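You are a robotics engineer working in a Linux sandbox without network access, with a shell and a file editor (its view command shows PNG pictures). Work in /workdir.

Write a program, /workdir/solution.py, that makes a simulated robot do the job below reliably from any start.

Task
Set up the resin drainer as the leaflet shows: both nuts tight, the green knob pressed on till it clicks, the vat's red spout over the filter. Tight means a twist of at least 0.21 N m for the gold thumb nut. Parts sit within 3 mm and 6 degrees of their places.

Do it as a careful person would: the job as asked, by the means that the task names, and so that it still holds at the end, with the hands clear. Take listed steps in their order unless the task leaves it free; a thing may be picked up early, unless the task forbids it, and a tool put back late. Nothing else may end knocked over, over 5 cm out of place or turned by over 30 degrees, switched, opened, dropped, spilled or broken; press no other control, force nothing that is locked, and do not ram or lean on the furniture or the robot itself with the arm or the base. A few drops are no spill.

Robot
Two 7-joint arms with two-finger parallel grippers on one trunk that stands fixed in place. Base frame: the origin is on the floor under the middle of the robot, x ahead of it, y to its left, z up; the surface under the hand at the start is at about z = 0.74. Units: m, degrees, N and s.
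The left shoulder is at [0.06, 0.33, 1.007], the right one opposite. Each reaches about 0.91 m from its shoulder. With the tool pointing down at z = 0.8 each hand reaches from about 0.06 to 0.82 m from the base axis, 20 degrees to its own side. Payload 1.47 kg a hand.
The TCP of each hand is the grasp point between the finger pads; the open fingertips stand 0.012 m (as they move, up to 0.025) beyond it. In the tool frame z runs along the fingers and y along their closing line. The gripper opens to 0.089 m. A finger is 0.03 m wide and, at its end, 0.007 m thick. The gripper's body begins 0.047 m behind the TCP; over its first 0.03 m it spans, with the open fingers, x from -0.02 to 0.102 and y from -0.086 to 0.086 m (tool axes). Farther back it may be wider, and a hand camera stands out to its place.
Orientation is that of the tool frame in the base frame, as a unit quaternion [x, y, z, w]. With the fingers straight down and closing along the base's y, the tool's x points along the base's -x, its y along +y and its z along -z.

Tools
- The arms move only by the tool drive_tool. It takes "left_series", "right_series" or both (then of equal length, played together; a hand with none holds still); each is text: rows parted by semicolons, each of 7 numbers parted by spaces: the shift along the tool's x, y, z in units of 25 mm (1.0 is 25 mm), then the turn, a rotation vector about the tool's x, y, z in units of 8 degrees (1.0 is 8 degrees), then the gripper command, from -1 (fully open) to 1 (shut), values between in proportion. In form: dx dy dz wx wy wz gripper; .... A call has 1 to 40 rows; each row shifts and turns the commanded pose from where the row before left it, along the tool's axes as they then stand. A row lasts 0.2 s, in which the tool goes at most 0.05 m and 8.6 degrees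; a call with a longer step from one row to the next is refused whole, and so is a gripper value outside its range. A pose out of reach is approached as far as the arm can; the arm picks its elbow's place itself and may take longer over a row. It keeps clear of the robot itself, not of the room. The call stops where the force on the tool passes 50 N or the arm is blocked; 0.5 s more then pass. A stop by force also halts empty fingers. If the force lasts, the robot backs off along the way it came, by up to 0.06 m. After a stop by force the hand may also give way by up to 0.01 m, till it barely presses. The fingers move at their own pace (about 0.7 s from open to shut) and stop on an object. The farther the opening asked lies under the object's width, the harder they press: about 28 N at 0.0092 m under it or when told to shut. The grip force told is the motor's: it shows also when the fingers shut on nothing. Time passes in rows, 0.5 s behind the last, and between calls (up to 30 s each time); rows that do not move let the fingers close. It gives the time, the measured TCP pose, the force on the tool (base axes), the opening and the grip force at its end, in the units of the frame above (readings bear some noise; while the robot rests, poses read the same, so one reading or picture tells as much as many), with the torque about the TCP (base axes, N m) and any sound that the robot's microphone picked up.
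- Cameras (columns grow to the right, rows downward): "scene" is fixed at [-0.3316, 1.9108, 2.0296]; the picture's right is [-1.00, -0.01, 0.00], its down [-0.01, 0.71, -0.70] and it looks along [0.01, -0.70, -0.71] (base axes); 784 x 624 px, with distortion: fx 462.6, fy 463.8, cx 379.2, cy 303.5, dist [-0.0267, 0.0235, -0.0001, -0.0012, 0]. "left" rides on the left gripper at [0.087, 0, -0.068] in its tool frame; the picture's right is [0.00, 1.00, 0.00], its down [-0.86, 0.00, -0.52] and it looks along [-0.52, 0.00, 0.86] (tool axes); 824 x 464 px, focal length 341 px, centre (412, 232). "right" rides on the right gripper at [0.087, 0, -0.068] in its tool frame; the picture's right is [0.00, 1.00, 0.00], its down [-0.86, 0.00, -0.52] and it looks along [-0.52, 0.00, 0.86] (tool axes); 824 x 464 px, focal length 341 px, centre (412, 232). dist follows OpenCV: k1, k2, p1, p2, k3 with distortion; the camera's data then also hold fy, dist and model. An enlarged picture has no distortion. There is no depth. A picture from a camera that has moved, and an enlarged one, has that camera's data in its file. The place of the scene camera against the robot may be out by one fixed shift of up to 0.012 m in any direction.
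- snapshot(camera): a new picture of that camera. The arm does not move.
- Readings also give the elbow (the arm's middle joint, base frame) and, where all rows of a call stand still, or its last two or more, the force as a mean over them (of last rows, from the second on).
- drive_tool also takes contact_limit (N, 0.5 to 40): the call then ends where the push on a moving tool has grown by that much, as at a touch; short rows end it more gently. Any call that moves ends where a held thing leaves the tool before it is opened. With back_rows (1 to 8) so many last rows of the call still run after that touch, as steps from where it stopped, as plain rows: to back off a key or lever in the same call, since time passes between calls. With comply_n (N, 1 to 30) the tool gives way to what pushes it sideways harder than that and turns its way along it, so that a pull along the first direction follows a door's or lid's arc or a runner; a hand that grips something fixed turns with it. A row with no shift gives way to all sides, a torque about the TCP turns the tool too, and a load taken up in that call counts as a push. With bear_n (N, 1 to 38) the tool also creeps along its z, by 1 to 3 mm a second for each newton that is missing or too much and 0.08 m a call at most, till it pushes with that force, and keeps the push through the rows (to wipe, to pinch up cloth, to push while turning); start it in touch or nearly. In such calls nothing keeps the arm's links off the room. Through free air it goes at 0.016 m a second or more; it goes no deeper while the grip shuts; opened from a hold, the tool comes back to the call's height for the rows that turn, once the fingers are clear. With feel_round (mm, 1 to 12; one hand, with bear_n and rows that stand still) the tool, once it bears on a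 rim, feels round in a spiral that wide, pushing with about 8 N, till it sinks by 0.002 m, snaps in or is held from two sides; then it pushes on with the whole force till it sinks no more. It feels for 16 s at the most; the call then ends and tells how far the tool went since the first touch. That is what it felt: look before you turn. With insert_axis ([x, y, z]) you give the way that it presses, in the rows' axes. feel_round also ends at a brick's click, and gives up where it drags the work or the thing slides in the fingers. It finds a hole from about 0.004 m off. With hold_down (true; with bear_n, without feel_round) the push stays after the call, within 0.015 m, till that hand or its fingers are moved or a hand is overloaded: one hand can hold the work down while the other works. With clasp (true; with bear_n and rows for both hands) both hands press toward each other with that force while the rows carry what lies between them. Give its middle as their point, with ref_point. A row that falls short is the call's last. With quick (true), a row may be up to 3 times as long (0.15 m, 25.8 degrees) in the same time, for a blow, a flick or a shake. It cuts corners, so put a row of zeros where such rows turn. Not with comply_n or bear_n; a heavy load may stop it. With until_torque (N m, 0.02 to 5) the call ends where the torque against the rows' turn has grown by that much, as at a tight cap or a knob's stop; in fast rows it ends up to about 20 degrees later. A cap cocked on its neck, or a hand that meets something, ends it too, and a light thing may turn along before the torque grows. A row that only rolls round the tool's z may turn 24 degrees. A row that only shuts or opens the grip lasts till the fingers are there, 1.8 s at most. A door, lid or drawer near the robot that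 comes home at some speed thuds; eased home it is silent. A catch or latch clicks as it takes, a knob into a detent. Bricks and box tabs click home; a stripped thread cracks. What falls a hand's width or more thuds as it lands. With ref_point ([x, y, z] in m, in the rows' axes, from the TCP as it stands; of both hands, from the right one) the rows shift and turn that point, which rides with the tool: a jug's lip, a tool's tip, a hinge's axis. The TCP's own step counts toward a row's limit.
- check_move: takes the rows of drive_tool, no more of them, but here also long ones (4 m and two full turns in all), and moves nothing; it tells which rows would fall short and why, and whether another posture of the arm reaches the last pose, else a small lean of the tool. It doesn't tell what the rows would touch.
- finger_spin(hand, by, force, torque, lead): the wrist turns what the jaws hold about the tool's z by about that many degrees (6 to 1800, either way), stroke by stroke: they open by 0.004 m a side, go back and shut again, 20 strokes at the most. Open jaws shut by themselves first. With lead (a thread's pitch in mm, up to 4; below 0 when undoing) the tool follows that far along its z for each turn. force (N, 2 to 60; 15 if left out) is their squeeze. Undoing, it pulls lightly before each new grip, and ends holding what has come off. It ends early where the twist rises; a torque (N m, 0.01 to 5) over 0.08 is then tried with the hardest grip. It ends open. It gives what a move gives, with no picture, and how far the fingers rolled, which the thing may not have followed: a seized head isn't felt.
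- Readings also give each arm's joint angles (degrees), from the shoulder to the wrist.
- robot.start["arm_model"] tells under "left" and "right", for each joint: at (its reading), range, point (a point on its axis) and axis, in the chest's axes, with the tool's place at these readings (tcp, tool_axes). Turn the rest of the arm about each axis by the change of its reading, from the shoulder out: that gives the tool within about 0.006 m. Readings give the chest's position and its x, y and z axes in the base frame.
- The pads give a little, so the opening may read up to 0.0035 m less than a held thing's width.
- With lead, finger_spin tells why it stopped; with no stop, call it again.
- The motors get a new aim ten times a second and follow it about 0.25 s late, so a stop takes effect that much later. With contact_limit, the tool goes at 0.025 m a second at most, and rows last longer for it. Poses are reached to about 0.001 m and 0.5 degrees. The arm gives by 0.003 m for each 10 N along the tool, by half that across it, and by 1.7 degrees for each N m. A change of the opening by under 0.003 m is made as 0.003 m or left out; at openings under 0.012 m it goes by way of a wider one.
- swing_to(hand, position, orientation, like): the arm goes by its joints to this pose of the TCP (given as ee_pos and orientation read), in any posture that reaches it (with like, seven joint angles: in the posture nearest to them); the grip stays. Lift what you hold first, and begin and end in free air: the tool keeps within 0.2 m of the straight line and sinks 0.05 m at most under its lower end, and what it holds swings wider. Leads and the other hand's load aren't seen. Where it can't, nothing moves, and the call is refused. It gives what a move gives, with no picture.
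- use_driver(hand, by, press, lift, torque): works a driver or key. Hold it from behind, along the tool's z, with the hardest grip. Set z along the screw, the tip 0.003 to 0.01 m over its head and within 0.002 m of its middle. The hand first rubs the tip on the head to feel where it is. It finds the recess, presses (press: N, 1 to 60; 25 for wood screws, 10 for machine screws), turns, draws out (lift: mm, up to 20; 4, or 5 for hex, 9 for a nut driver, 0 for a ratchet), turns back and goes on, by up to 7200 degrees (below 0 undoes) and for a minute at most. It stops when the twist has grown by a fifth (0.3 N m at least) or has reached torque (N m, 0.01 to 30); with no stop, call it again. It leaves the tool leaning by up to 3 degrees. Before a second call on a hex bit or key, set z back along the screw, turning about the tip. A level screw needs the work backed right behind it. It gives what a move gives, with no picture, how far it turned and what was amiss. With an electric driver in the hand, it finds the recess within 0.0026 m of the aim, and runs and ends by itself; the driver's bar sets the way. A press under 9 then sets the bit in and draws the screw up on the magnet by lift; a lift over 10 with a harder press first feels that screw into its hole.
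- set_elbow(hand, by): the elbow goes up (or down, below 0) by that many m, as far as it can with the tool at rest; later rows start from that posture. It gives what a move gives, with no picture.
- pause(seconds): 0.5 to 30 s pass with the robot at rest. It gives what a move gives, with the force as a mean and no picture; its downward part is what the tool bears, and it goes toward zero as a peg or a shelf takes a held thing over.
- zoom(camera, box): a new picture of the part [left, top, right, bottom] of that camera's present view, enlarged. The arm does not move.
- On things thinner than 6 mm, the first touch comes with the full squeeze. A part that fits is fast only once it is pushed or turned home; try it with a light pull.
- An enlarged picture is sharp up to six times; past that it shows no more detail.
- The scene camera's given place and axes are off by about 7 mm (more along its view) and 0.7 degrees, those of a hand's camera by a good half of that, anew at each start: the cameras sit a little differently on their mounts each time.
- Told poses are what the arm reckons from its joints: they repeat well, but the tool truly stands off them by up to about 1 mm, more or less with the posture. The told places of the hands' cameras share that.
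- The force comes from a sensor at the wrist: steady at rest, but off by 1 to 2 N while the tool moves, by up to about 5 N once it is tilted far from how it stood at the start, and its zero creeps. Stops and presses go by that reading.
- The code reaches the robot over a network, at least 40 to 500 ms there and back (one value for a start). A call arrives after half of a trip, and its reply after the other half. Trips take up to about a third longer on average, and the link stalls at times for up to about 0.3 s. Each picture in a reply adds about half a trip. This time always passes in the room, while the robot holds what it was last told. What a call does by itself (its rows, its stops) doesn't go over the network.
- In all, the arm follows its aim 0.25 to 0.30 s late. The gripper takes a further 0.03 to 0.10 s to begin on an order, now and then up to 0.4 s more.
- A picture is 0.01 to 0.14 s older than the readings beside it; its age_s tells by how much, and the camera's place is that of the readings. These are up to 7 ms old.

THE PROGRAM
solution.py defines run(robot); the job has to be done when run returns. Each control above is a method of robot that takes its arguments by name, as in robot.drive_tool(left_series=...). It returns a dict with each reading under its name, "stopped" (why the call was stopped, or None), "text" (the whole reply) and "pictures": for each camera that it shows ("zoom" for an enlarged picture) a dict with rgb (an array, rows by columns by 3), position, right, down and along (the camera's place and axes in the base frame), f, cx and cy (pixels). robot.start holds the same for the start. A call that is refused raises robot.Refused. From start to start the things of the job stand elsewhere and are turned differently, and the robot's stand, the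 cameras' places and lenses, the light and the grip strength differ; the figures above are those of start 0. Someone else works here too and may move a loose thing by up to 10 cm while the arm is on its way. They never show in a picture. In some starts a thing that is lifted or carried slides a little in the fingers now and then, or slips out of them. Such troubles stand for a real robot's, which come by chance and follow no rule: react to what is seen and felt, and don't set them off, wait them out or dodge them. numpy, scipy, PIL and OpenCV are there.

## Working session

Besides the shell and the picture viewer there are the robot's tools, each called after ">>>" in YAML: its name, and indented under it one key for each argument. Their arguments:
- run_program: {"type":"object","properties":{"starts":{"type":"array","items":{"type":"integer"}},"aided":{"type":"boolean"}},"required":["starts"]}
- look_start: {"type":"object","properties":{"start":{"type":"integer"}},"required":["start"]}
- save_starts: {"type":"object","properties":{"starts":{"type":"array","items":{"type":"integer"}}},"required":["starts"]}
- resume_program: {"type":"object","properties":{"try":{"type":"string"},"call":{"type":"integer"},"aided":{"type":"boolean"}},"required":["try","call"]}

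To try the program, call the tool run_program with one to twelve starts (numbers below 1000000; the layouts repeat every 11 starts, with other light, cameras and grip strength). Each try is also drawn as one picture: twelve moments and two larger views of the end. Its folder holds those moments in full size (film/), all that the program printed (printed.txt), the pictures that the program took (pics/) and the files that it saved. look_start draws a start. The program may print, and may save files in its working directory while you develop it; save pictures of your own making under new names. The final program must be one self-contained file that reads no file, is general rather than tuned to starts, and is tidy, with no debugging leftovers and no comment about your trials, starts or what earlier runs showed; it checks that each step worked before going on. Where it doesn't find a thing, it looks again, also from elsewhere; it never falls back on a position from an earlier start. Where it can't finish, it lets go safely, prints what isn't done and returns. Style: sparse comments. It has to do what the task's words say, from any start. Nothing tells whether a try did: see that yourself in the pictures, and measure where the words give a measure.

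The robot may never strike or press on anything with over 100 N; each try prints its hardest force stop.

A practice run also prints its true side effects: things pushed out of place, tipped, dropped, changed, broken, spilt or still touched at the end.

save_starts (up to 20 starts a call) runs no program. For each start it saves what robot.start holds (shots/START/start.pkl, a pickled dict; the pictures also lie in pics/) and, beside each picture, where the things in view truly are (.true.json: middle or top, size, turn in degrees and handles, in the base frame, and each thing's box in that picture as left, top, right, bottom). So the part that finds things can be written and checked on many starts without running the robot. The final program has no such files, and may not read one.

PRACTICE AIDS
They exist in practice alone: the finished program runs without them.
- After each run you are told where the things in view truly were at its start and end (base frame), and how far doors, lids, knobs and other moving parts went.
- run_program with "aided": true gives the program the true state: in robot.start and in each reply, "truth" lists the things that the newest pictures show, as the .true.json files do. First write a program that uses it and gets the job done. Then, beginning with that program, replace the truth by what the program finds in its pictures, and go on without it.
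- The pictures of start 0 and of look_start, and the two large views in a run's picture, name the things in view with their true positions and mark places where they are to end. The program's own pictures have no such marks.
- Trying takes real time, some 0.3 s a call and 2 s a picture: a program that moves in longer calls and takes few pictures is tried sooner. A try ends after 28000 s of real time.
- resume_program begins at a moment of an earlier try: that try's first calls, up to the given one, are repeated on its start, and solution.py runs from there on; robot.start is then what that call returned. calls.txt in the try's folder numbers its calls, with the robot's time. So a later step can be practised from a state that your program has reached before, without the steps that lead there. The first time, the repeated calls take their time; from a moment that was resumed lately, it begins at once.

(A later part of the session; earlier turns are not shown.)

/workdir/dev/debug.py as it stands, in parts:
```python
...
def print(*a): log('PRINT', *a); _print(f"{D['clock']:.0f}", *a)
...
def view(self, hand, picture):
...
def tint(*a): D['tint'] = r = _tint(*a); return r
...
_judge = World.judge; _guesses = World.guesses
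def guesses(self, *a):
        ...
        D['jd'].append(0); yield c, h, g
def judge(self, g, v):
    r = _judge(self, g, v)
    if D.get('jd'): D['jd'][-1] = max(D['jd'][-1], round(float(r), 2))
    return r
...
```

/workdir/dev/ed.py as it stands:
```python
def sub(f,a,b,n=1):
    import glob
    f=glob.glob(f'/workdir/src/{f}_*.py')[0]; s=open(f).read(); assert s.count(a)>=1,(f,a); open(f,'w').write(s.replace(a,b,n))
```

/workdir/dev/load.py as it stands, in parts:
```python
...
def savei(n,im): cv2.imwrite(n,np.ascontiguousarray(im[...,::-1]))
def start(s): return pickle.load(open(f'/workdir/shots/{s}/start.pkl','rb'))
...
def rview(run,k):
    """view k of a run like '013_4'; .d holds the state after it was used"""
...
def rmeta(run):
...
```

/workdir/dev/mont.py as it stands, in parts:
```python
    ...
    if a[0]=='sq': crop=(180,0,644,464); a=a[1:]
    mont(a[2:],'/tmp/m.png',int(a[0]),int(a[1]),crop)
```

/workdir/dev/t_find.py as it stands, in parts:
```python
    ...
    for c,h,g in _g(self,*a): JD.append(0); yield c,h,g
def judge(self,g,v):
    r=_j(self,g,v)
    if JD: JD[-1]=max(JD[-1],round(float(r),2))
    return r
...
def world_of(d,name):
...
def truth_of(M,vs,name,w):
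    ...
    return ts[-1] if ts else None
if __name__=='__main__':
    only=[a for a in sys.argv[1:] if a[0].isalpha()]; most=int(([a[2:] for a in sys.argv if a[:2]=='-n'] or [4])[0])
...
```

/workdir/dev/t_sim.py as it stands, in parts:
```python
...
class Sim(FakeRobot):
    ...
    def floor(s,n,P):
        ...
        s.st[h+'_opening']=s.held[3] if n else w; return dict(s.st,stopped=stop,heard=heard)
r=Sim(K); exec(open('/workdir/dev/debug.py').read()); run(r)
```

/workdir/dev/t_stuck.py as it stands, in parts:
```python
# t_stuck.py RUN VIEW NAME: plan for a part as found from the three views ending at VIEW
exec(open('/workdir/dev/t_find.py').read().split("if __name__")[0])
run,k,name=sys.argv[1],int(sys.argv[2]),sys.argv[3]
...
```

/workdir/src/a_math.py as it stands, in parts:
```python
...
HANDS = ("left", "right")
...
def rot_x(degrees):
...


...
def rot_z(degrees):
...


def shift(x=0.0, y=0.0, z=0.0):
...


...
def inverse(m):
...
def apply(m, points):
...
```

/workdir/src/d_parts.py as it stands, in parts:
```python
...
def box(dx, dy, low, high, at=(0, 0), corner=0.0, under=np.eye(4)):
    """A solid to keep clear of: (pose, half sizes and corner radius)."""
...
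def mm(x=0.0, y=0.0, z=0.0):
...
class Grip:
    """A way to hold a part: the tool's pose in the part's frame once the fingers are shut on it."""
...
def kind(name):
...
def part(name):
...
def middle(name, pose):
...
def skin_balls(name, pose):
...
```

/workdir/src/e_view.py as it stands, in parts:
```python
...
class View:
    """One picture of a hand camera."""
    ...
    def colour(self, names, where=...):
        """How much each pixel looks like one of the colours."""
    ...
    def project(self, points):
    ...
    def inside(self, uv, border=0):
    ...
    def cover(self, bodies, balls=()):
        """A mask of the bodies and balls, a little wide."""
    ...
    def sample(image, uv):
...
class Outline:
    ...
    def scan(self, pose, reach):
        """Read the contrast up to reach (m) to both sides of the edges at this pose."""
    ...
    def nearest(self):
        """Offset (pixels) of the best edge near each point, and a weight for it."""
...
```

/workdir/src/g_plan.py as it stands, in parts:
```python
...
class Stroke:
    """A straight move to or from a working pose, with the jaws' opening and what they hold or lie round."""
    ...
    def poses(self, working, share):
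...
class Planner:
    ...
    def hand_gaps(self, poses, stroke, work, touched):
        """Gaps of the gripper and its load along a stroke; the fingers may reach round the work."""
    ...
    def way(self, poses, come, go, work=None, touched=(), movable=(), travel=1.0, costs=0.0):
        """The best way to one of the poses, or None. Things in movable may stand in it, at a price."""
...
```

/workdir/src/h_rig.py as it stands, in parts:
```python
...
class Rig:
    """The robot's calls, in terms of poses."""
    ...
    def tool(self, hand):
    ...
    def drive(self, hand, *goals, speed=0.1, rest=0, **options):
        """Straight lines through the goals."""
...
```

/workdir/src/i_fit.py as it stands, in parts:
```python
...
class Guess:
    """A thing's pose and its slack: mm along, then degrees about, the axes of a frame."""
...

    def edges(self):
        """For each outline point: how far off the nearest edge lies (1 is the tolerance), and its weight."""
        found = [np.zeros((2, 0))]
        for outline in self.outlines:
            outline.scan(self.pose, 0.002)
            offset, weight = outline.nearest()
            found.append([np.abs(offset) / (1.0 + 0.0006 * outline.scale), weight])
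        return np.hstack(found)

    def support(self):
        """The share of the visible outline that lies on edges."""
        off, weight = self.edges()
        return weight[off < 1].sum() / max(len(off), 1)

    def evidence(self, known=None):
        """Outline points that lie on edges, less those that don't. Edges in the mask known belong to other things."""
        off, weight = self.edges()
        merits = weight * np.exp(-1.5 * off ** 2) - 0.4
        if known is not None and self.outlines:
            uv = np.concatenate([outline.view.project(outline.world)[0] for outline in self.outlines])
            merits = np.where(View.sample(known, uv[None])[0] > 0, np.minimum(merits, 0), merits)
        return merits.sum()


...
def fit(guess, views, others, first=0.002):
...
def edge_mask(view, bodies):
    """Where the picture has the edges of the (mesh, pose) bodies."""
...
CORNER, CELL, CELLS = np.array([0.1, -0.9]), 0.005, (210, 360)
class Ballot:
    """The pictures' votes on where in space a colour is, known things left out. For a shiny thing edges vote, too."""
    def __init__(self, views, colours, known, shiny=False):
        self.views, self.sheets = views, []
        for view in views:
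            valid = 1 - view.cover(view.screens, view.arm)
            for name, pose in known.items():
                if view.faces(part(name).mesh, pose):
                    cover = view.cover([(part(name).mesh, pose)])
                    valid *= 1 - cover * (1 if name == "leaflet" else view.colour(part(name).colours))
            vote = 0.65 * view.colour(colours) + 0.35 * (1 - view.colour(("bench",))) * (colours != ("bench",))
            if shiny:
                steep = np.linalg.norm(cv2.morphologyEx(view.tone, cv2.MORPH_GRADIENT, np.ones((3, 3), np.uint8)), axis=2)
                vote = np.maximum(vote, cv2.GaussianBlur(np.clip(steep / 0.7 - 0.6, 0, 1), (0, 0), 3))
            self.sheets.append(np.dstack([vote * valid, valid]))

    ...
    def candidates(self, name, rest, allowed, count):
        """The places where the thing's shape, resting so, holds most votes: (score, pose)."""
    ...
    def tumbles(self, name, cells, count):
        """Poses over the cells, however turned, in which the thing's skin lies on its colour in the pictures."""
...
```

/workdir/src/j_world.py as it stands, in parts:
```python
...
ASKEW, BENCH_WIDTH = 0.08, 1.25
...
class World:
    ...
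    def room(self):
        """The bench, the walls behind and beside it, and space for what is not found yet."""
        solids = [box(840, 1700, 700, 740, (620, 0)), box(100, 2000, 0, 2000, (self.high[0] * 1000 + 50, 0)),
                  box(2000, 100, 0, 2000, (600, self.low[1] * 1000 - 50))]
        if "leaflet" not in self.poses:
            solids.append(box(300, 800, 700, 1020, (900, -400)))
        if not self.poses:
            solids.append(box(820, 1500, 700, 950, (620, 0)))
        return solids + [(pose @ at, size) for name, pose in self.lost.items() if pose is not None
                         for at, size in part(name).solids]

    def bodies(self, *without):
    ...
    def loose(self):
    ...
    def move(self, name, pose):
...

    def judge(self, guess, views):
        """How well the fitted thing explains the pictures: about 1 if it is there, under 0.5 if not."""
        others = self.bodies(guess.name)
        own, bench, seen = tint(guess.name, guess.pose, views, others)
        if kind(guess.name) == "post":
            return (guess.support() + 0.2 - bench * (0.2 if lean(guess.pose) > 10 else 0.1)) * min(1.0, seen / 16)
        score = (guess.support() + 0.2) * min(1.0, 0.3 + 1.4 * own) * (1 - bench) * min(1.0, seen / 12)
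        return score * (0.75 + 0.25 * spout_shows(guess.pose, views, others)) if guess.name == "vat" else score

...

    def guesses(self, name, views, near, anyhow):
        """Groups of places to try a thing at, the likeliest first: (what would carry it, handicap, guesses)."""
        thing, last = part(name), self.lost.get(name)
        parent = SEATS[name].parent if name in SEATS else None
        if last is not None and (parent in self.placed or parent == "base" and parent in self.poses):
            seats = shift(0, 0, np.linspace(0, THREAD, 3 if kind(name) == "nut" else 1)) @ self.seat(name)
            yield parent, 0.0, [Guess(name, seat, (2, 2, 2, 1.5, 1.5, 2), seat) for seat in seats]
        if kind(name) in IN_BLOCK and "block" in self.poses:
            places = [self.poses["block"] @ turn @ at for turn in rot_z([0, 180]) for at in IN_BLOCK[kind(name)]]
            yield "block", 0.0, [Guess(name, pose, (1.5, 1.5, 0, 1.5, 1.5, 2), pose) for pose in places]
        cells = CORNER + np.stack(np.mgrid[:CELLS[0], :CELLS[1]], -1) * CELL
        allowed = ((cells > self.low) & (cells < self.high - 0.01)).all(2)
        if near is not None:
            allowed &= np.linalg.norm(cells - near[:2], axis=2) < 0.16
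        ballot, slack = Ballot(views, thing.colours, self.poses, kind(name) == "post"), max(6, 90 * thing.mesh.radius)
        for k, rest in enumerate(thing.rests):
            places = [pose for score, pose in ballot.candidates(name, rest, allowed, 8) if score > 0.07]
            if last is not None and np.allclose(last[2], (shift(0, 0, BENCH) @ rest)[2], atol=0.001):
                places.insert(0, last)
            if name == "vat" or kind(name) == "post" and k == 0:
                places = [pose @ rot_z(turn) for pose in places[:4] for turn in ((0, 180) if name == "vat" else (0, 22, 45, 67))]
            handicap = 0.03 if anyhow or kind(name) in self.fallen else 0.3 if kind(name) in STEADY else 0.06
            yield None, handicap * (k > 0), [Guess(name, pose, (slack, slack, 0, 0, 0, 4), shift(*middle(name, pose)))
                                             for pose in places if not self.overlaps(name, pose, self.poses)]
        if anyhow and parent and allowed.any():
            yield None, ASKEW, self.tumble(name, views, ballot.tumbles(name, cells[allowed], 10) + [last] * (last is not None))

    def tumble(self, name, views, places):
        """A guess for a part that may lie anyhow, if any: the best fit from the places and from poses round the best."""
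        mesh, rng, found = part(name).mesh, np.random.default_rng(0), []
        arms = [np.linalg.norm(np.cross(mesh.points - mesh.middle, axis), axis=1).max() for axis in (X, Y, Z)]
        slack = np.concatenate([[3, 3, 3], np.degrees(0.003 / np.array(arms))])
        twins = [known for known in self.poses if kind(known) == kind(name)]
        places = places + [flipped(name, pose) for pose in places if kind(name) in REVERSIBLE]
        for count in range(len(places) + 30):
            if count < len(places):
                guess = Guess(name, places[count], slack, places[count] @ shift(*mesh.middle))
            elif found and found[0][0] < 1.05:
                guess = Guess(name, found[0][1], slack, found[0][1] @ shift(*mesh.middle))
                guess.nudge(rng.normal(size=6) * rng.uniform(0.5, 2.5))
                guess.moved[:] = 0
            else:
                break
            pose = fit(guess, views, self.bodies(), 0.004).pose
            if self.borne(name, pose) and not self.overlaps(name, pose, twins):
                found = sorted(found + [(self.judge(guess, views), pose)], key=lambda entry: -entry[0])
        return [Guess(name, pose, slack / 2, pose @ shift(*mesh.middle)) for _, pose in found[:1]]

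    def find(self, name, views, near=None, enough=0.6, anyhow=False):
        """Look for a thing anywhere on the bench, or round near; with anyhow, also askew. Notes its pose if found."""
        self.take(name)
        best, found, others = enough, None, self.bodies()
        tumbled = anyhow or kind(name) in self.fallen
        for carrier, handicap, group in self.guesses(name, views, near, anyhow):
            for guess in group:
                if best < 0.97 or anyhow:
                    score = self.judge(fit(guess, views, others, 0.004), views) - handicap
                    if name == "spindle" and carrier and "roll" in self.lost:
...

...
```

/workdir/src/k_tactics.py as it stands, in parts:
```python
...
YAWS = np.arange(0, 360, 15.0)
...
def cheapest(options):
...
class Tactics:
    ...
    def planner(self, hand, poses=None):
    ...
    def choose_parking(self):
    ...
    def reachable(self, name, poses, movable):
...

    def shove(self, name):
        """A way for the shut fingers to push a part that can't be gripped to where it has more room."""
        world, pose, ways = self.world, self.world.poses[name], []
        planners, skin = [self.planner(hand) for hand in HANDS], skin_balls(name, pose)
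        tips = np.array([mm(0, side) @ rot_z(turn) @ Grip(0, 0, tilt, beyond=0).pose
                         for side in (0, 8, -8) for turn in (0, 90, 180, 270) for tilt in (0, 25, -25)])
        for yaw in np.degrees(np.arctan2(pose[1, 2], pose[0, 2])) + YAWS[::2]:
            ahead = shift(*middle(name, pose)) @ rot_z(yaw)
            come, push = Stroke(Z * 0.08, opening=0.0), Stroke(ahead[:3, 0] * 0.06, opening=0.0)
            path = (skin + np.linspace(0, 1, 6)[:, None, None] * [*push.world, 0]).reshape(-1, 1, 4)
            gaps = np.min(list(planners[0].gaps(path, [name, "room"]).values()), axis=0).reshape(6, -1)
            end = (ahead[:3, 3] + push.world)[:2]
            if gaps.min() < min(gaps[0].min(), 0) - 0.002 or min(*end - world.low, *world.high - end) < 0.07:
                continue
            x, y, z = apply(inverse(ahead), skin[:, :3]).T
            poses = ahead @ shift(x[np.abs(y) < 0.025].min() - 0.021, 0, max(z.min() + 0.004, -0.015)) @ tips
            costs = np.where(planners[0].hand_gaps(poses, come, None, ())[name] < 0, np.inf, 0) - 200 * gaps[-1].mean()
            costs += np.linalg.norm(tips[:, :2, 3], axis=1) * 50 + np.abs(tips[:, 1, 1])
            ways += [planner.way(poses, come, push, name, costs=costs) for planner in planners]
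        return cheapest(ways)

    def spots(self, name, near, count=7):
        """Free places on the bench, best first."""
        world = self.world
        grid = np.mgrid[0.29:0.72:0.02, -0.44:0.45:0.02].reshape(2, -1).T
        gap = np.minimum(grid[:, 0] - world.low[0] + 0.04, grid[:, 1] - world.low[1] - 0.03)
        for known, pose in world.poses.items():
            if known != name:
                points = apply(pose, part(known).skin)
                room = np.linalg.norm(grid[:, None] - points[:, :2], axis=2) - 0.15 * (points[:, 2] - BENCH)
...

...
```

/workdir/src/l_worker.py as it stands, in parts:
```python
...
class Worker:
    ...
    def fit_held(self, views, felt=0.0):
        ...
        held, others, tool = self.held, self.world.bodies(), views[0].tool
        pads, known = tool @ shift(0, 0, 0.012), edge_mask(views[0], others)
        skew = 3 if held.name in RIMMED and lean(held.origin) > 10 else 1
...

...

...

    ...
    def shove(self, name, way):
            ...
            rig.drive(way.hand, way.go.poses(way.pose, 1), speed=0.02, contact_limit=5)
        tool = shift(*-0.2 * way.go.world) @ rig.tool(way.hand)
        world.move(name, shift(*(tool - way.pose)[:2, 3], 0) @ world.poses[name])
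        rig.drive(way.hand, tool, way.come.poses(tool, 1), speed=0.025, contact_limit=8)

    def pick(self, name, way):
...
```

```bash
cd /workdir; export OMP_NUM_THREADS=1; (python3 dev/t_find.py 028_41 028_43 028_44 028_45 028_46 028_47 034_67 -v -n6 > /tmp/f0a.txt 2>&1 &) ; timeout 570 python3 dev/t_find.py 031_59 031_60 031_61 031_62 031_63 031_64 034_65 034_69 034_71 -v -n6 > /tmp/f0b.txt 2>&1; grep -c . /tmp/f0a.txt /tmp/f0b.txt; grep -h BAD /tmp/f0a.txt /tmp/f0b.txt | cut -c1-150
```

```text
/tmp/f0a.txt:131
/tmp/f0b.txt:171
BAD 028_41 spindle v115+3 0.00   [0, 0, 0] None 0.0 0s
BAD 028_41 nut2 v258+3 1.04  ASKEW [0, 1.03, 0.84, 1.13, 1.12] [ 0.2 -0.8  2.1] tilt 19/180 2s
BAD 028_41 nut2 v265+3 1.12   [0, 1.12, 0.72, 1.09, 1.16] [ 0.7 -0.3  0.2] tilt 0/180 2s
BAD 028_43 nut2 v157+3 0.53 cradle  [0.53, 0.05, 0.05, 0.07, 0] [ 70.3 -60.9 178.1] tilt 0/133 2s
BAD 028_43 nut2 v160+3 0.87   [0.51, 0.13, 0.9, 0.13, 0] [-43.7  48.   -1.2] tilt 90/133 2s
BAD 028_43 nut2 v164+3 0.92  ASKEW [0.54, 0.91, 0.85, 1.01, 1.0] [-0.7 -3.  -2.6] tilt 48/133 3s
BAD 028_43 nut2 v167+3 1.01  ASKEW [0, 0.85, 0.81, 1.09, 1.09] [-0.7 -3.9 -4.1] tilt 47/133 3s
BAD 028_43 nut2 v180+3 1.07 cradle  [1.07, 0.07, 0.02, 0.1, 0] [ 0.5  0.3 -2.8] tilt 1/180 2s
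BAD 028_43 nut2 v183+3 1.03 cradle  [1.03, 0.15, 0, 0.1, 0] [-0.2  0.2 -3.7] tilt 3/180 2s
BAD 028_43 nut2 v263+3 0.00   [0.21, 0.19, 0, 0.2, 0] None 0.0 2s
BAD 028_43 nut2 v266+3 0.53   [0.18, 0.53, 0, 0.52, 0.49] [ -22.2   14.4 -183.8] tilt 0/0 3s
BAD 028_43 nut2 v269+7 0.39   [0.24, 0.39, 0, 0.35, 0.23] [-187.7 -106.4 -184.8] tilt 0/180 4s
BAD 028_43 nut2 v276+3 0.63   [0.07, 0.24, 0, 0.66, 0.57] [ 108.7  -26.3 -183.8] tilt 180/0 3s
BAD 028_43 knob v281+3 0.51   [0.13, 0.45, 0.54, 0.54, 0] [  22.4  -21.5 -135. ] tilt 90/0 2s
BAD 028_43 knob v284+3 0.00   [0.17, 0.09, 0.1, 0, 0] None 0.0 2s
BAD 028_43 knob v287+7 0.34   [0.14, 0.34, 0.36, 0.22, 0.11] [  -3.1   52.  -146.7] tilt 0/0 5s
BAD 028_43 knob v293+4 0.44  ASKEW [0.14, 0.15, 0.16, 0.52, 0.52] [100.3 -11.6 -50. ] tilt 100/0 4s
BAD 028_43 knob v297+7 0.58   [0.12, 0.54, 0.5, 0.61, 0] [  14.1   25.9 -135. ] tilt 90/0 4s
BAD 028_43 knob v303+4 0.00   [0.15, 0.15, 0.16, 0.15, 0] None 0.0 3s
BAD 028_43 knob v419+3 0.50   [0.05, 0.5, 0.48, 0.54, 0.49] [ -32.5   -2.1 -146.7] tilt 0/2 3s
BAD 028_44 spindle v67+3 0.36  ASKEW [0.14, 0, 0.45, 0.44] [ 494.4 -153.1  138.3] tilt 102/90 3s
BAD 028_44 spindle v70+3 0.00   [0.05, 0, 0, 0] None 0.0 2s
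BAD 028_44 spindle v73+7 0.49   [0.06, 0.49, 0.41, 0.01] [ 363.2 -847.2   55.5] tilt 0/90 4s
BAD 028_44 spindle v80+3 0.00   [0, 0, 0, 0] None 0.0 2s
BAD 028_44 spindle v82+4 0.74   [0.11, 0.74, 0.29, 0] [339.1 362.9  55.5] tilt 0/90 3s
BAD 028_44 spindle v86+7 0.88   [0.05, 0.88, 0.28, 0.06] [ 761.7 -842.7   55.5] tilt 0/90 4s
BAD 028_47 nut2 v161+3 1.20   [0, 1.2, 0.79, 1.01, 0] [-0.9 -1.7  0.2] tilt 0/180 2s
BAD 028_47 nut2 v183+3 0.98 cradle  [0.98, 0.06, 0, 0.08, 0] [-0.7 -0.7 -3. ] tilt 1/180 2s
BAD 028_47 nut2 v186+3 1.04 cradle  [1.04, 0.12, 0, 0.17, 0.13] [-0.7 -1.4 -2.8] tilt 1/180 2s
BAD 034_67 nut2 v185+3 1.09  ASKEW [0.43, 0.01, 0.01, 1.07, 1.17] unseen None 3s
BAD 034_67 nut2 v188+3 0.43 cradle  [0.43, 0.13, 0, 0.9, 0.5] [ 92.5 -37.2 173.1] tilt 1/180 3s
BAD 034_67 nut2 v191+7 0.47 cradle  [0.47, 0, 0, 0.16, 0.13] [ 97.1 -37.1 178.4] tilt 0/180 4s
BAD 034_67 nut2 v198+3 0.49 cradle  [0.49, 0, 0, 0, 0] [ 97.8 -40.2 168.6] tilt 0/180 2s
BAD 034_67 nut2 v200+4 0.62  ASKEW [0.43, 0.04, 0, 0.74, 0.7] [414.  -24.7  -4.1] tilt 82/180 4s
BAD 034_67 nut2 v207+7 0.46 cradle  [0.46, 0.06, 0, 0.07, 0.07] [ 95.7 -45.6 169.3] tilt 1/180 4s
BAD 034_67 nut2 v214+3 0.48 cradle  [0.48, 0, 0, 0, 0] [ 97.6 -40.3 169.2] tilt 0/180 2s
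BAD 031_59 nut1 v10+7 0.66   [0.66, 0.59, 0.61, 0.07] [ 292.  1121.1    0.2] tilt 0/0 4s
BAD 031_59 nut1 v16+8 0.73   [0.73, 0.67, 0.63, 0.06] [ 5.  -4.8  0.2] tilt 0/0 5s
BAD 031_59 nut1 v24+3 0.58   [0.58, 0.57, 0.41, 0] [65.5 -9.2  0.2] tilt 0/0 2s
BAD 031_59 nut2 v26+8 0.66   [0.66, 0.57, 0.55, 0] [ 288.9 1121.2    0.2] tilt 0/0 4s
BAD 031_59 nut2 v34+3 0.60   [0.56, 0.63, 0.42, 0] [107.2   7.2   6.8] tilt 90/0 2s
BAD 031_59 nut2 v36+8 0.62   [0.55, 0.51, 0.65, 0.07] [-338.7  240.     0.2] tilt 180/0 5s
BAD 031_59 nut2 v44+3 0.78   [0, 0.65, 0.81, 0] [-340.5  235.7    0.2] tilt 180/0 2s
BAD 031_59 nut2 v46+4 1.02   [1.02, 0.68, 0.7, 0.54] [ 4.3 -4.8  0.2] tilt 0/0 3s
BAD 031_59 nut2 v50+3 0.64  ASKEW [0, 0.63, 0.73, 0.72] [-345.9  230.9    6.9] tilt 94/0 2s
BAD 031_59 nut2 v53+7 0.76   [0.76, 0.66, 0.56, 0] [ 8.9 -4.9  0.2] tilt 0/0 4s
BAD 031_59 vat v68+8 0.56   [0.56, 0.48, 0.47] [ 5.8  4.9 -0.1] tilt 0/0 6s
BAD 031_59 vat v76+3 0.70  ASKEW [0.7, 0.8, 0.78] [-1.4 -1.9  2.8] tilt 4/0 4s
BAD 031_59 vat v78+8 0.64   [0.64, 0.53, 0.46] [-4.8 -4.9 -0.2] tilt 0/0 6s
BAD 031_59 vat v86+3 0.62   [0.62, 0.48, 0.45] [-2.5  3.1 -0.1] tilt 0/0 4s
BAD 031_59 vat v88+8 0.63   [0.63, 0.67, 0.64] [-4.2 -1.4 -0.1] tilt 0/0 7s
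BAD 031_59 vat v96+3 0.62   [0.62, 0.48, 0.48] [-4.6 -0.4 -0.2] tilt 0/0 4s
BAD 031_59 scraper v152+3 0.79  ASKEW [0.09, 0.11, 0.32, 0.9, 0.87] [ 1.  -0.7  1.7] tilt 96/95 4s
BAD 031_59 scraper v155+7 0.71  ASKEW [0.09, 0.1, 0.15, 0.8, 0.79] [ 0.4 -0.8 -3. ] tilt 94/95 6s
BAD 031_59 scraper v162+3 0.78  ASKEW [0.07, 0.11, 0.37, 0.87, 0.86] [ 0.8 -1.2  0.4] tilt 96/95 3s
BAD 031_59 scraper v164+4 0.75  ASKEW [0.06, 0.1, 0.4, 0.83, 0.83] [-0.4 -0.2  3. ] tilt 99/95 5s
BAD 031_59 scraper v168+3 0.79  ASKEW [0.08, 0.11, 0.35, 0.89, 0.87] [ 0.9 -0.6  1.8] tilt 96/95 3s
BAD 031_59 scraper v176+3 0.92  ASKEW [0.14, 0.16, 0.31, 0.99, 1.0] [2.3 1.  7.4] tilt 88/90 3s
BAD 031_59 scraper v179+3 0.84  ASKEW [0.11, 0, 0.27, 0.93, 0.92] [ 0.7 -0.   5.1] tilt 86/90 3s
BAD 031_59 spindle v211+3 0.66   [0, 0.64, 0.69, 0] [276.7 812.7 -56. ] tilt 90/0 2s
BAD 031_59 spindle v214+3 0.00   [0, 0, 0] None 0.0 0s
BAD 031_59 spindle v217+7 0.65   [0.06, 0.65, 0.64, 0] [-5.8  4.4 -0.5] tilt 0/0 4s
BAD 031_59 spindle v231+3 0.74  ASKEW [0.13, 0.72, 0.82, 0.82] [-2.8 -0.2  5.8] tilt 0/0 3s
BAD 031_59 spindle v234+3 0.80  ASKEW [0.13, 0.74, 0.89, 0.88] [-2.6  0.4  9.9] tilt 2/0 3s
BAD 031_59 spindle v237+7 0.79   [0.05, 0.79, 0.76, 0.75] [ 272.8 -496.8   -0.5] tilt 0/0 5s
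BAD 031_59 spindle v243+4 0.72   [0.1, 0.72, 0.53, 0.37] [-2.3  1.5 -0.5] tilt 0/0 3s
BAD 031_59 spindle v247+3 0.85  ASKEW [0.11, 0.72, 0.94, 0.93] [-2.   1.6  4.2] tilt 1/0 3s
BAD 031_59 spindle v276+3 0.80   [0, 0.8, 0.23, 0] [ 0.5 -3.3 -0.5] tilt 0/0 2s
BAD 031_59 spindle v283+3 0.73   [0, 0.37, 0.76, 0] [ 1.7 -4.6  0. ] tilt 90/90 2s
BAD 031_59 spindle v324+3 0.77  ASKEW [0.11, 0.7, 0.87, 0.85] [-2.6 -2.1 -2.1] tilt 177/0 3s
BAD 031_59 funnel v341+3 0.48   [0.05, 0.41, 0, 0, 0.57, 0.54] [  7.5  -6.6 -11. ] tilt 90/180 4s
BAD 031_59 funnel v347+7 0.54   [0.03, 0.54, 0, 0.26, 0.62, 0.61] [  3.4   0.6 -13.5] tilt 0/180 6s
BAD 031_59 funnel v354+3 0.42  ASKEW [0.12, 0.39, 0, 0.33, 0.51, 0.5] [ 6.2  1.2 -5.7] tilt 76/180 4s
BAD 031_59 funnel v358+3 0.51   [0.09, 0.36, 0.54, 0.52, 0.56, 0.55] [ 11.5 -15.7 -17.1] tilt 65/160 4s
BAD 031_59 funnel v361+3 0.49   [0.14, 0.34, 0.52, 0.46, 0.53, 0.54] [ -2.5 -24.  -17.1] tilt 65/160 5s
BAD 031_59 funnel v378+3 0.74  ASKEW [0.08, 0.35, 0.54, 0.52, 0.84, 0.82] [-1.9  0.1  4.5] tilt 155/164 5s
BAD 031_59 funnel v381+3 0.48   [0.07, 0.4, 0.5, 0.51, 0.48, 0.47] [-0.8 -7.1 -7.5] tilt 180/164 5s
BAD 031_59 funnel v399+3 0.81  ASKEW [0.14, 0.31, 0.79, 0.32, 0.93, 0.89] [-4.3 -0.9  2.6] tilt 64/65 4s
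BAD 031_59 funnel v402+3 0.76   [0, 0.25, 0.79, 0.32, 0.84, 0.82] [-0.1 -1.6 -0.1] tilt 65/65 5s
BAD 031_59 funnel v405+7 0.65   [0.1, 0.27, 0.68, 0.27, 0.72, 0.7] [ 1.  -0.4 -0.1] tilt 65/65 6s
BAD 031_59 funnel v412+3 0.80  ASKEW [0, 0.27, 0.79, 0.3, 0.9, 0.88] [-2.7 -1.3  3.4] tilt 65/65 4s
BAD 031_59 funnel v414+4 0.78  ASKEW [0.08, 0.25, 0.67, 0.31, 0.86, 0.86] [-2.6 -2.3  4.6] tilt 65/65 5s
BAD 031_59 funnel v418+3 0.79  ASKEW [0, 0.27, 0.77, 0.3, 0.87, 0.87] [-3.2 -1.2  3. ] tilt 65/65 4s
BAD 031_59 nut2 v531+3 0.64  ASKEW [0, 0.48, 0.45, 0.76, 0.72] unseen None 2s
BAD 031_62 cap v10+7 0.82   [0.15, 0.82, 0.67, 0.66, 0.63] [2.3 5.2 0.1] tilt 0/0 4s
BAD 031_62 bottle v31+3 0.80   [0, 0.8, 0.23, 0] [-0.2 -1.1  0. ] tilt 0/0 2s
BAD 031_62 bottle v34+3 0.78   [0, 0.78, 0.39, 0.38] [-0.4 -0.4  0. ] tilt 0/0 3s
BAD 031_62 knob v42+8 0.66  ASKEW [0.5, 0.6, 0.81, 0.74] [-1.6  2.3 10.4] tilt 29/0 5s
BAD 031_62 scraper v69+3 0.70  ASKEW [0.12, 0.13, 0.34, 0.81, 0.78] [-0.8 -3.4 -0.5] tilt 99/99 3s
BAD 031_62 scraper v72+7 0.62  ASKEW [0.08, 0.1, 0.06, 0.75, 0.7] [3.6 1.6 1.2] tilt 100/99 4s
BAD 031_62 scraper v99+3 0.75  ASKEW [0.19, 0.1, 0.29, 0.84, 0.83] [ 0.9 -0.4  2.1] tilt 96/99 3s
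BAD 031_62 scraper v102+7 0.68  ASKEW [0.09, 0.11, 0.09, 0.76, 0.76] [ 3.9  3.3 -1.2] tilt 99/99 5s
BAD 031_62 spindle v150+3 0.72  ASKEW [0.09, 0.37, 0.82, 0.8] [ 0.6 -3.2  4.7] tilt 75/75 3s
BAD 031_62 spindle v153+3 0.73  ASKEW [0.1, 0.32, 0.83, 0.81] [ 2.3 -1.2  3.3] tilt 75/75 3s
BAD 031_62 spindle v156+7 0.71   [0.07, 0.71, 0.73, 0.64] [-556.4 -376.    37.5] tilt 0/75 5s
BAD 031_62 spindle v163+3 0.00   [0, 0.25, 0.11, 0] None 0.0 2s
BAD 031_62 spindle v165+4 0.44   [0.08, 0.37, 0.47, 0.41] [  8.2  -9.5 -18. ] tilt 90/75 3s
BAD 031_62 spindle v169+3 0.77  ASKEW [0.12, 0.31, 0.86, 0.85] [ 2.4 -0.5  3.9] tilt 75/75 3s
BAD 031_62 cap v179+3 1.18 base  [1.18, 0, 0, 1.19, 1.19] [-4.5  3.5  2.2] tilt 0/0 2s
BAD 031_62 cap v182+3 0.92 base  [0.92, 0, 0, 0.93, 0.91] [-3.5  2.8  2.3] tilt 1/0 3s
BAD 031_62 roll v210+3 0.78  ASKEW [0.34, 0.33, 0.88, 0.86] [ 1.4 -1.4  3.8] tilt 154/26 3s
BAD 031_62 roll v213+7 0.49  ASKEW [0.34, 0.47, 0.6, 0.57] [-496.4  475.4 -137. ] tilt 67/26 4s
BAD 031_62 roll v224+3 0.39  ASKEW [0.26, 0.31, 0.48, 0.47] [  1.7  18.9 -21.6] tilt 118/26 3s
BAD 031_62 roll v227+3 0.47  ASKEW [0.41, 0.32, 0.55, 0.55] [-5.5  1.9 -5.1] tilt 139/26 3s
BAD 031_62 spindle v267+3 0.78 base  [0.78, 0.47, 0.78, 0.76] [-1.5  4.8  2.5] tilt 1/0 3s
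BAD 031_62 roll v269+4 0.68   [0.68, 0.7, 0.69] [ 2.3 -1.7  0. ] tilt 0/0 4s
```

```bash
cd /workdir; cp -r src bak/src_2030; python3 - <<'E'
exec(open('dev/ed.py').read())
sub('i','''                    cover = view.cover([(part(name).mesh, pose)])
                    valid *= 1 - cover * (1 if name == "leaflet" else view.colour(part(name).colours))
''','''                    confusing = name == "leaflet" or set(part(name).colours) <= set(colours)
                    valid *= 1 - view.cover([(part(name).mesh, pose)]) * (1 if confusing else view.colour(part(name).colours))
''')
sub('i','''    def edges(self):
        """For each outline point: how far off the nearest edge lies (1 is the tolerance), and its weight."""
        found = [np.zeros((2, 0))]
        for outline in self.outlines:
            outline.scan(self.pose, 0.002)
            offset, weight = outline.nearest()
            found.append([np.abs(offset) / (1.0 + 0.0006 * outline.scale), weight])
        return np.hstack(found)

    def support(self):
        """The share of the visible outline that lies on edges."""
        off, weight = self.edges()
        return weight[off < 1].sum() / max(len(off), 1)

    def evidence(self, known=None):
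        """Outline points that lie on edges, less those that don't. Edges in the mask known belong to other things."""
        off, weight = self.edges()
        merits = weight * np.exp(-1.5 * off ** 2) - 0.4
        if known is not None and self.outlines:
            uv = np.concatenate([outline.view.project(outline.world)[0] for outline in self.outlines])
            merits = np.where(View.sample(known, uv[None])[0] > 0, np.minimum(merits, 0), merits)
        return merits.sum()
''','''    def edges(self, known):
        """For each outline point: how far off the nearest edge lies (1 is the tolerance), its weight, and whether it
        is clear of the edges of other things, which known gives as a mask for each view."""
        found = [np.zeros((3, 0))]
        for outline in self.outlines:
            outline.scan(self.pose, 0.002)
            view, (offset, weight) = outline.view, outline.nearest()
            shared = View.sample(known[view], view.project(outline.world)[0][None])[0] if known else 0 * offset
            found.append([np.abs(offset) / (1.0 + 0.0006 * outline.scale), weight, shared == 0])
        return np.hstack(found)

    def support(self, known=None):
        """The share of the visible outline that lies on edges."""
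        off, weight, clear = self.edges(known)
        return (weight * clear)[off < 1].sum() / max(clear.sum(), 0.7 * len(off), 1)

    def evidence(self, known=None):
        """Outline points that lie on edges, less those that don't."""
        off, weight, clear = self.edges(known)
        merits = weight * np.exp(-1.5 * off ** 2) - 0.4
        return np.where(clear, merits, np.minimum(merits, 0)).sum()
''')
sub('l','''edge_mask(views[0], others)''','''{views[0]: edge_mask(views[0], others)}''')
sub('j','''    def judge(self, guess, views):''','''    def judge(self, guess, views, known=None):''')
sub('j','''            return (guess.support() + 0.2 - bench''','''            return (guess.support(known) + 0.2 - bench''')
sub('j','''        score = (guess.support() + 0.2) *''','''        score = (guess.support(known) + 0.2) *''')
sub('j','''    def guesses(self, name, views, near, anyhow):''','''    def guesses(self, name, views, near, anyhow, known):''')
sub('j','''            yield None, ASKEW, self.tumble(name, views, ballot.tumbles(name, cells[allowed], 10) + [last] * (last is not None))
''','''            places = ballot.tumbles(name, cells[allowed], 10) + [last] * (last is not None)
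            yield None, ASKEW, self.tumble(name, views, places, known)
''')
sub('j','''    def tumble(self, name, views, places):''','''    def tumble(self, name, views, places, known):''')
sub('j','''        twins = [known for known in self.poses if kind(known) == kind(name)]''','''        twins = [twin for twin in self.poses if kind(twin) == kind(name)]''')
sub('j','''found + [(self.judge(guess, views), pose)]''','''found + [(self.judge(guess, views, known), pose)]''')
sub('j','''        for carrier, handicap, group in self.guesses(name, views, near, anyhow):''','''        known = anyhow and {view: edge_mask(view, others) for view in views}
        for carrier, handicap, group in self.guesses(name, views, near, anyhow, known):''')
sub('j','''self.judge(fit(guess, views, others, 0.004), views) - handicap''','''self.judge(fit(guess, views, others, 0.004), views, not carrier and known) - handicap''')
for f in ('dev/t_find.py','dev/debug.py'):
    s=open(f).read().replace('def judge(self,g,v):','def judge(self,g,*v):').replace('_j(self,g,v)','_j(self,g,*v)').replace('def judge(self, g, v):','def judge(self, g, *v):').replace('_judge(self, g, v)','_judge(self, g, *v)'); open(f,'w').write(s)
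E
export OMP_NUM_THREADS=1; python3 dev/t_find.py 034_67 -v -n8 | cut -c1-150
```

```text
    034_67 funnel v10+3 1.12   [0.31, 1.15, 0.39, 1.15, 1.14] [ 0.2 -0.5 -0.1] tilt 65/65 3s
    034_67 funnel v13+3 1.09   [0.25, 1.12, 0.33, 1.12, 1.12] [ 0.1 -0.5 -0.1] tilt 65/65 3s
    034_67 cradle v129+3 1.03   [0, 1.05, 1.05] [-0.4 -0.3  0.1] tilt 0/0 3s
    034_67 cradle v132+3 1.05   [0, 1.05, 0.64] [-0.2 -0.2  0.1] tilt 0/0 4s
    034_67 nut2 v175+3 1.17   [0, 1.17, 0.72, 0.72, 0] [ 0.  -0.6  0.2] tilt 0/0 2s
    034_67 nut2 v178+3 1.14   [0, 1.14, 0.64, 0.62, 0] [-0.1 -0.9  0.2] tilt 0/0 2s
    034_67 nut2 v185+3 0.43 cradle  [0.43, 0.01, 0, 0, 0] unseen None 2s
BAD 034_67 nut2 v188+3 0.43 cradle  [0.43, 0.01, 0, 0.01, 0] [ 92.5 -37.2 173.1] tilt 1/180 2s
BAD 034_67 nut2 v191+7 0.47 cradle  [0.47, 0, 0, 0.15, 0.13] [ 97.1 -37.1 178.4] tilt 0/180 4s
BAD 034_67 nut2 v198+3 0.49 cradle  [0.49, 0, 0, 0, 0] [ 97.8 -40.2 168.6] tilt 0/180 2s
BAD 034_67 nut2 v200+4 0.46  ASKEW [0.43, 0, 0, 0.56, 0.54] [407.2  -9.2  -7. ] tilt 130/180 3s
    034_67 nut2 v204+3 0.00   [0.2, 0, 0, 0, 0] unseen None 2s
BAD 034_67 nut2 v207+7 0.46 cradle  [0.46, 0.06, 0.41, 0.07, 0.07] [ 95.7 -45.6 169.3] tilt 1/180 4s
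BAD 034_67 nut2 v214+3 0.48 cradle  [0.48, 0, 0, 0, 0] [ 97.6 -40.3 169.2] tilt 0/180 2s
BAD 034_67 nut2 v216+4 0.51  ASKEW [0.46, 0, 0, 0.7, 0.59] [407.4  10.4  -7. ] tilt 129/180 3s
    034_67 nut2 v220+3 0.00   [0, 0, 0, 0, 0] unseen None 1s
BAD 034_67 nut2 v223+7 0.40 cradle  [0.4, 0, 0, 0, 0] [ 96.4 -44.4 174.9] tilt 1/180 3s
BAD 034_67 nut2 v229+4 0.78   [0.45, 0.78, 0.68, 0.73, 0] unseen None 3s
    034_67 nut2 v233+3 0.00   [0, 0, 0, 0, 0] unseen None 2s
034_67 19 cases
```

```bash
cd /workdir; export OMP_NUM_THREADS=1; cat > /tmp/t.py <<'E'
exec(open('/workdir/dev/t_find.py').read().split("if __name__")[0])
run='034_67'; M=rmeta(run); name='nut2'
ims=[]
for vs in ([188,189,190],list(range(191,198))):
    w=world_of(M[vs[0]],name); t=truth_of(M,vs,name,w); views=[rview(run,k) for k in vs]
    pose=shift(*t['centre'])@rot_x(180)@mm(z=-7.25); print(t['centre'],(inverse(w.poses['base'])@pose)[:3,3]*1000)
    known={v:edge_mask(v,w.bodies()) for v in views}
    g=fit(Guess(name,pose,(1,1,0,0,0,0)),views,w.bodies()); print(g.support(),g.support(known),tint(name,g.pose,views,w.bodies()),w.judge(g,views,known),[len(o.local) for o in g.outlines])
    b=Ballot(views,part(name).colours,w.poses)
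    for v,s in zip(views,b.sheets):
        uv=v.project(np.array(t['centre']))[0].round().astype(int)
        if v.inside(uv,5):
            pad=lambda im:cv2.resize(cv2.getRectSubPix(im,(70,70),tuple(map(float,uv))),None,fx=3,fy=3)
            ims.append(np.vstack([pad(v.rgb),pad((np.dstack([s[...,0],s[...,0],s[...,1]])*255).astype('u1'))]))
    c=b.candidates(name,mm(z=14)@part(name).rests[2],np.ones(CELLS,bool),5); print([(round(s,2),(middle(name,p)-t['centre']).round(3)*1000) for s,p in c])
savei('/tmp/m.png',np.hstack(ims))
E
python3 /tmp/t.py
```

```text
[0.598, -0.162, 0.761] [ 49.  -57.1  28.3]
0.7379978656768799 0.7125822972092364 (np.float64(0.9855961576104164), np.float64(1.2618793268555462e-06), 56) 0.9125811456405015 [60, 25]
[(np.float32(0.61), array([-3.,  2.,  0.])), (np.float32(0.43), array([-353., -638.,    0.])), (np.float32(0.38), array([162., 677.,   0.])), (np.float32(0.35), array([167., 712.,   0.])), (np.float32(0.34), array([402., 202.,   0.]))]
[0.598, -0.162, 0.761] [ 49.  -57.1  28.3]
0.6574074074074074 0.6336633663366337 (np.float64(0.8452281003760933), np.float64(8.379488738194783e-05), 101) 0.8335935096087371 [50, 58]
[(np.float32(0.62), array([ 2., -3.,  0.])), (np.float32(0.33), array([ 127., -738.,    0.])), (np.float32(0.3), array([217., 702.,   0.])), (np.float32(0.29), array([ 482., -163.,    0.])), (np.float32(0.25), array([ 207., -543.,    0.]))]
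```

View /tmp/m.png

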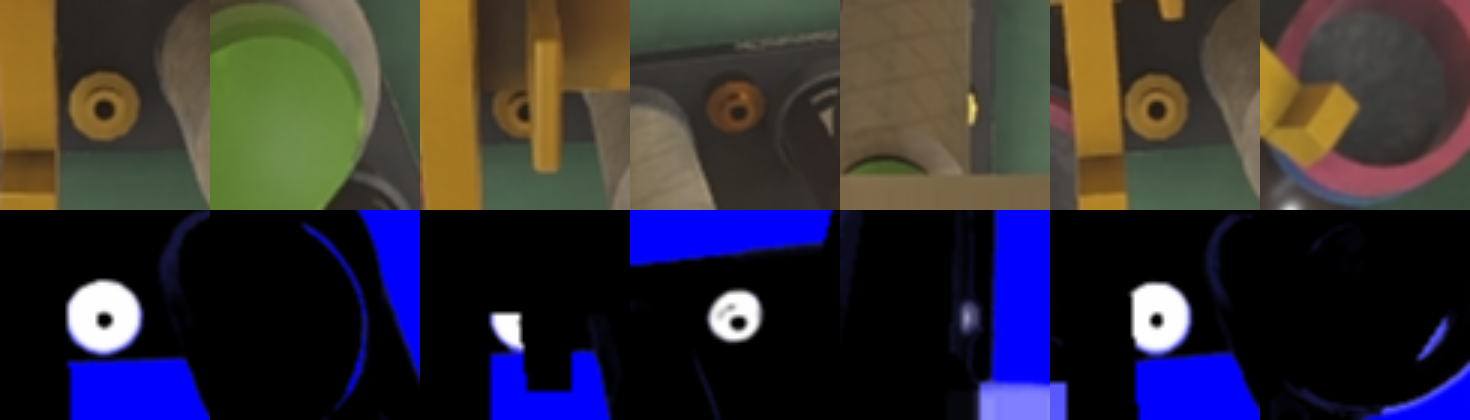

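```bash
cd /workdir; python3 - <<'E'
exec(open('dev/ed.py').read())
sub('j','''        for k, rest in enumerate(thing.rests):
            places = [pose for score, pose in ballot.candidates(name, rest, allowed, 8) if score > 0.07]
''','''        floors = [(0.0, allowed)] + [self.floor(top, cells, allowed) for top in ("base", "block")
                                     if anyhow and parent and top in self.poses]
        for (height, within), (k, rest) in itertools.product(floors, enumerate(thing.rests)):
            rest = shift(0, 0, height) @ rest
            places = [pose for score, pose in ballot.candidates(name, rest, within, 3 if height else 8) if score > 0.07]
''')
sub('j','''    def guesses(self, name''','''    def floor(self, name, cells, allowed):
        """The height of a flat thing's top, and which of the allowed cells lie on it."""
        size, pose = part(name).solids[0][1], self.poses[name]
        return 2 * size[2], allowed & (np.abs((cells - pose[:2, 3]) @ pose[:2, :2]) < size[:2]).all(2)

    def guesses(self, name''')
sub('j','''box(840, 1700, 700, 740, (620, 0))''','''box(1240, 1700, 700, 740, (420, 0))''')
E
export OMP_NUM_THREADS=1; python3 dev/t_find.py 034_67 -v -n8 nut | cut -c1-170
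```

```text
    034_67 nut2 v175+3 1.17   [0, 1.17, 0.72, 0.72, 0, 0, 0, 0, 0, 0, 0] [ 0.  -0.6  0.2] tilt 0/0 3s
    034_67 nut2 v178+3 1.14   [0, 1.14, 0.64, 0.62, 0, 0, 0, 0, 0, 0, 0] [-0.1 -0.9  0.2] tilt 0/0 2s
    034_67 nut2 v185+3 0.43 cradle  [0.43, 0.01, 0, 0, 0.06, 0, 0.06, 0, 0, 0, 0] unseen None 2s
BAD 034_67 nut2 v188+3 1.10   [0.43, 0.01, 0, 0.01, 1.1, 0.91, 0.96, 0, 0, 0, 0] [1.2 0.1 0.2] tilt 0/180 3s
    034_67 nut2 v191+7 0.90   [0.47, 0, 0, 0.15, 0.9, 0.67, 0.86, 0.53, 0.22, 0.53, 0.13] [-0.5 -0.4  0.2] tilt 180/180 5s
BAD 034_67 nut2 v198+3 1.20   [0.49, 0, 0, 0, 1.2, 0.81, 0.9, 0, 0, 0, 0] [ 0.8 -0.1  0.2] tilt 0/180 2s
BAD 034_67 nut2 v200+4 1.01   [0.43, 0, 0, 0, 1.01, 0.91, 0.78, 0.14, 0.2, 0.56, 0.54] [-0.1 -0.8  0.2] tilt 0/180 4s
    034_67 nut2 v204+3 0.00   [0.2, 0, 0, 0, 0, 0, 0, 0, 0, 0, 0] unseen None 2s
BAD 034_67 nut2 v207+7 1.03   [0.46, 0.06, 0.41, 0, 1.03, 0.73, 0.86, 0.54, 0.24, 0.51, 0.07] [1.  0.1 0.2] tilt 0/180 5s
BAD 034_67 nut2 v214+3 1.20   [0.48, 0, 0, 0, 1.2, 0.82, 0.9, 0, 0, 0, 0] [ 0.7 -0.2  0.2] tilt 0/180 2s
BAD 034_67 nut2 v216+4 1.06   [0.46, 0, 0, 0, 1.06, 0.83, 0.85, 0.18, 0.21, 0.7, 0.59] [ 0.2 -0.8  0.2] tilt 0/180 4s
    034_67 nut2 v220+3 0.00   [0, 0, 0, 0, 0, 0, 0, 0, 0, 0, 0] unseen None 2s
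    034_67 nut2 v223+7 0.93   [0.4, 0, 0, 0, 0.93, 0.82, 0.89, 0.57, 0.29, 0.48, 0] [-0.4  0.1  0.2] tilt 180/180 5s
BAD 034_67 nut2 v229+4 0.81   [0.45, 0.78, 0.68, 0.73, 0, 0, 0, 0, 0.84, 0, 0] unseen None 3s
    034_67 nut2 v233+3 0.00   [0, 0, 0, 0, 0, 0, 0, 0, 0, 0, 0] unseen None 2s
034_67 15 cases
```

```bash
cd /workdir; python3 - <<'E'
exec(open('dev/ed.py').read())
s=open('src/k_tactics.py').read(); a=s.index('    def shove(self'); b=s.index('    def spots(self')
new='''    def shove(self, name):
        """A way for the shut fingers to push or rake a part that can't be gripped to where it has more room."""
        world, pose, ways = self.world, self.world.poses[name], []
        planners, skin = [self.planner(hand) for hand in HANDS], skin_balls(name, pose)
        tips = np.array([mm(0, side, up) @ rot_z(turn) @ Grip(0, 0, tilt, beyond=0).pose for side in (0, 6, -6)
                         for up in (0, 3) for turn in (0, 90, 180, 270) for tilt in (0, 25, -25, 45, -45, 55, -55)])
        aims = np.abs(tips[:, 1, 3]) * 50 + np.abs(tips[:, 1, 1]) + np.abs(tips[:, 0, 2]) + np.maximum(0, -tips[:, 0, 2])
        for yaw, length in itertools.product(np.degrees(np.arctan2(pose[1, 2], pose[0, 2])) + YAWS, (0.04, 0.075)):
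            ahead = shift(*middle(name, pose)) @ rot_z(yaw)
            push = Stroke(ahead[:3, 0] * length, opening=0.0)
            path = (skin + np.linspace(0, 1, 8)[:, None, None] * [*push.world, 0]).reshape(-1, 1, 4)
            gaps = np.min(list(planners[0].gaps(path, [name, "room"]).values()), axis=0).reshape(8, -1)
            end = (ahead[:3, 3] + push.world)[:2]
            if gaps.min() < min(gaps[0].min(), 0) - 0.002 or min(*end - world.low, *world.high - end) < 0.07:
                continue
            x, y, z = apply(inverse(ahead), skin[:, :3]).T
            backs = x[np.abs(y) < 0.025].min() - np.arange(0.006, 0.03, 0.003)
            poses = ahead @ shift(backs, 0, max(z.min() + 0.003, -0.015))[:, None] @ tips
            for come in (Stroke(Z * 0.08, opening=0.0), Stroke(Z * 0.03, 0.05, 0.0)):
                clear = planners[0].hand_gaps(poses.reshape(-1, 4, 4), come, None, ())[name].reshape(len(backs), -1) > 0
                nearest = poses[clear.argmax(0), np.arange(len(tips))]
                costs = np.where(clear.any(0), aims, np.inf) - 200 * gaps[-1].mean()
                ways.append(cheapest(planner.way(nearest, come, push, name, costs=costs) for planner in planners))
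        ways = sorted((way for way in ways if way), key=lambda way: way.cost)
        freeing = (way for way in ways[:16] if self.reachable(
            name, {**world.poses, name: shift(*way.go.world * 0.85) @ pose}, world.loose()))
        return next(freeing, cheapest(ways))

'''
open('src/k_tactics.py','w').write(s[:a]+new+s[b:])
sub('l','''        tool = shift(*-0.2 * way.go.world) @ rig.tool(way.hand)
        world.move(name, shift(*(tool - way.pose)[:2, 3], 0) @ world.poses[name])
        rig.drive(way.hand, tool, way.come.poses(tool, 1), speed=0.025, contact_limit=8)
''','''        world.move(name, shift(*0.9 * (rig.tool(way.hand) - way.pose)[:2, 3], 0) @ world.poses[name])
        rig.drive(way.hand, way.pose, way.come.poses(way.pose, 1), speed=0.025, contact_limit=8)
''')
E
sed -n 1,118p src/a_math.py | grep -n "def shift" -A8
cat > dev/t_base.py <<'E'
# t_base.py RUN VIEW NAME N: parts dropped at random places of the base: can they be gripped, or shoved free?
exec(open('/workdir/dev/t_find.py').read().split("if __name__")[0])
run,k,name,N=sys.argv[1],int(sys.argv[2]),sys.argv[3],int(sys.argv[4])
M=rmeta(run); w=world_of(M[k],name); rng=np.random.default_rng(1)
class R: pass
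r=R(); r.start=start(0); rig=Rig(r); T=Tactics(rig,w); T.choose_parking()
n=0
while n<N:
    xy=rng.uniform([-135,-75],[135,75]) if n else (49,-57); rest=rng.integers(len(part(name).rests)) if n else 2
    pose=w.poses['base']@mm(*xy,14.2)@rot_z(rng.uniform(0,360))@part(name).rests[rest]
    w.poses.pop(name,None)
    if min(T.planner('left').gaps(skin_balls(name,pose)[None]*[1,1,1,0],['room']).values())[0]<0: continue
    n+=1; w.poses[name]=pose; t0=time.process_time(); out=[]
    for step in range(3):
        if T.reachable(name,w.poses,w.loose()): out.append('grip'); break
        s=T.shove(name)
        if not s: out.append('STUCK'); break
        loc=inverse(w.poses['base'])[:3,:3]
        out.append(f"shove {s.hand[0]} {(loc@s.go.world*1000)[:2].round()} toolz {(loc@s.pose[:3,2]).round(1)} {s.cost:.1f}"); w.poses[name]=shift(*s.go.world*0.85)@w.poses[name]
    print(np.round(xy),rest,out,f'{time.process_time()-t0:.0f}s',flush=True)
E
export OMP_NUM_THREADS=1; timeout 560 python3 dev/t_base.py 034_67 190 nut2 16
```

```text
59:def shift(x=0.0, y=0.0, z=0.0):
60-    x, y, z = np.broadcast_arrays(x, y, z)
61-    m = np.zeros(x.shape + (4, 4))
62-    m[...] = np.eye(4)
63-    m[..., 0, 3], m[..., 1, 3], m[..., 2, 3] = x, y, z
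64-    return m
65-
66-
67-def frame(position, axes):
[ 49 -57] 2 ['shove l [-3. 40.] toolz [-0.1  0.7 -0.7] 2.4', 'STUCK'] 98s
[-21.  49.] 2 ['STUCK'] 82s
[-46.  43.] 2 ['STUCK'] 62s
[-4. 72.] 2 ['STUCK'] 71s
[127.   2.] 0 ['shove r [-40.   1.] toolz [-0.8  0.  -0.6] 2.5', 'STUCK'] 84s
[38. 53.] 1 ['STUCK'] 72s
[-65.  51.] 1 ['STUCK'] 54s
```

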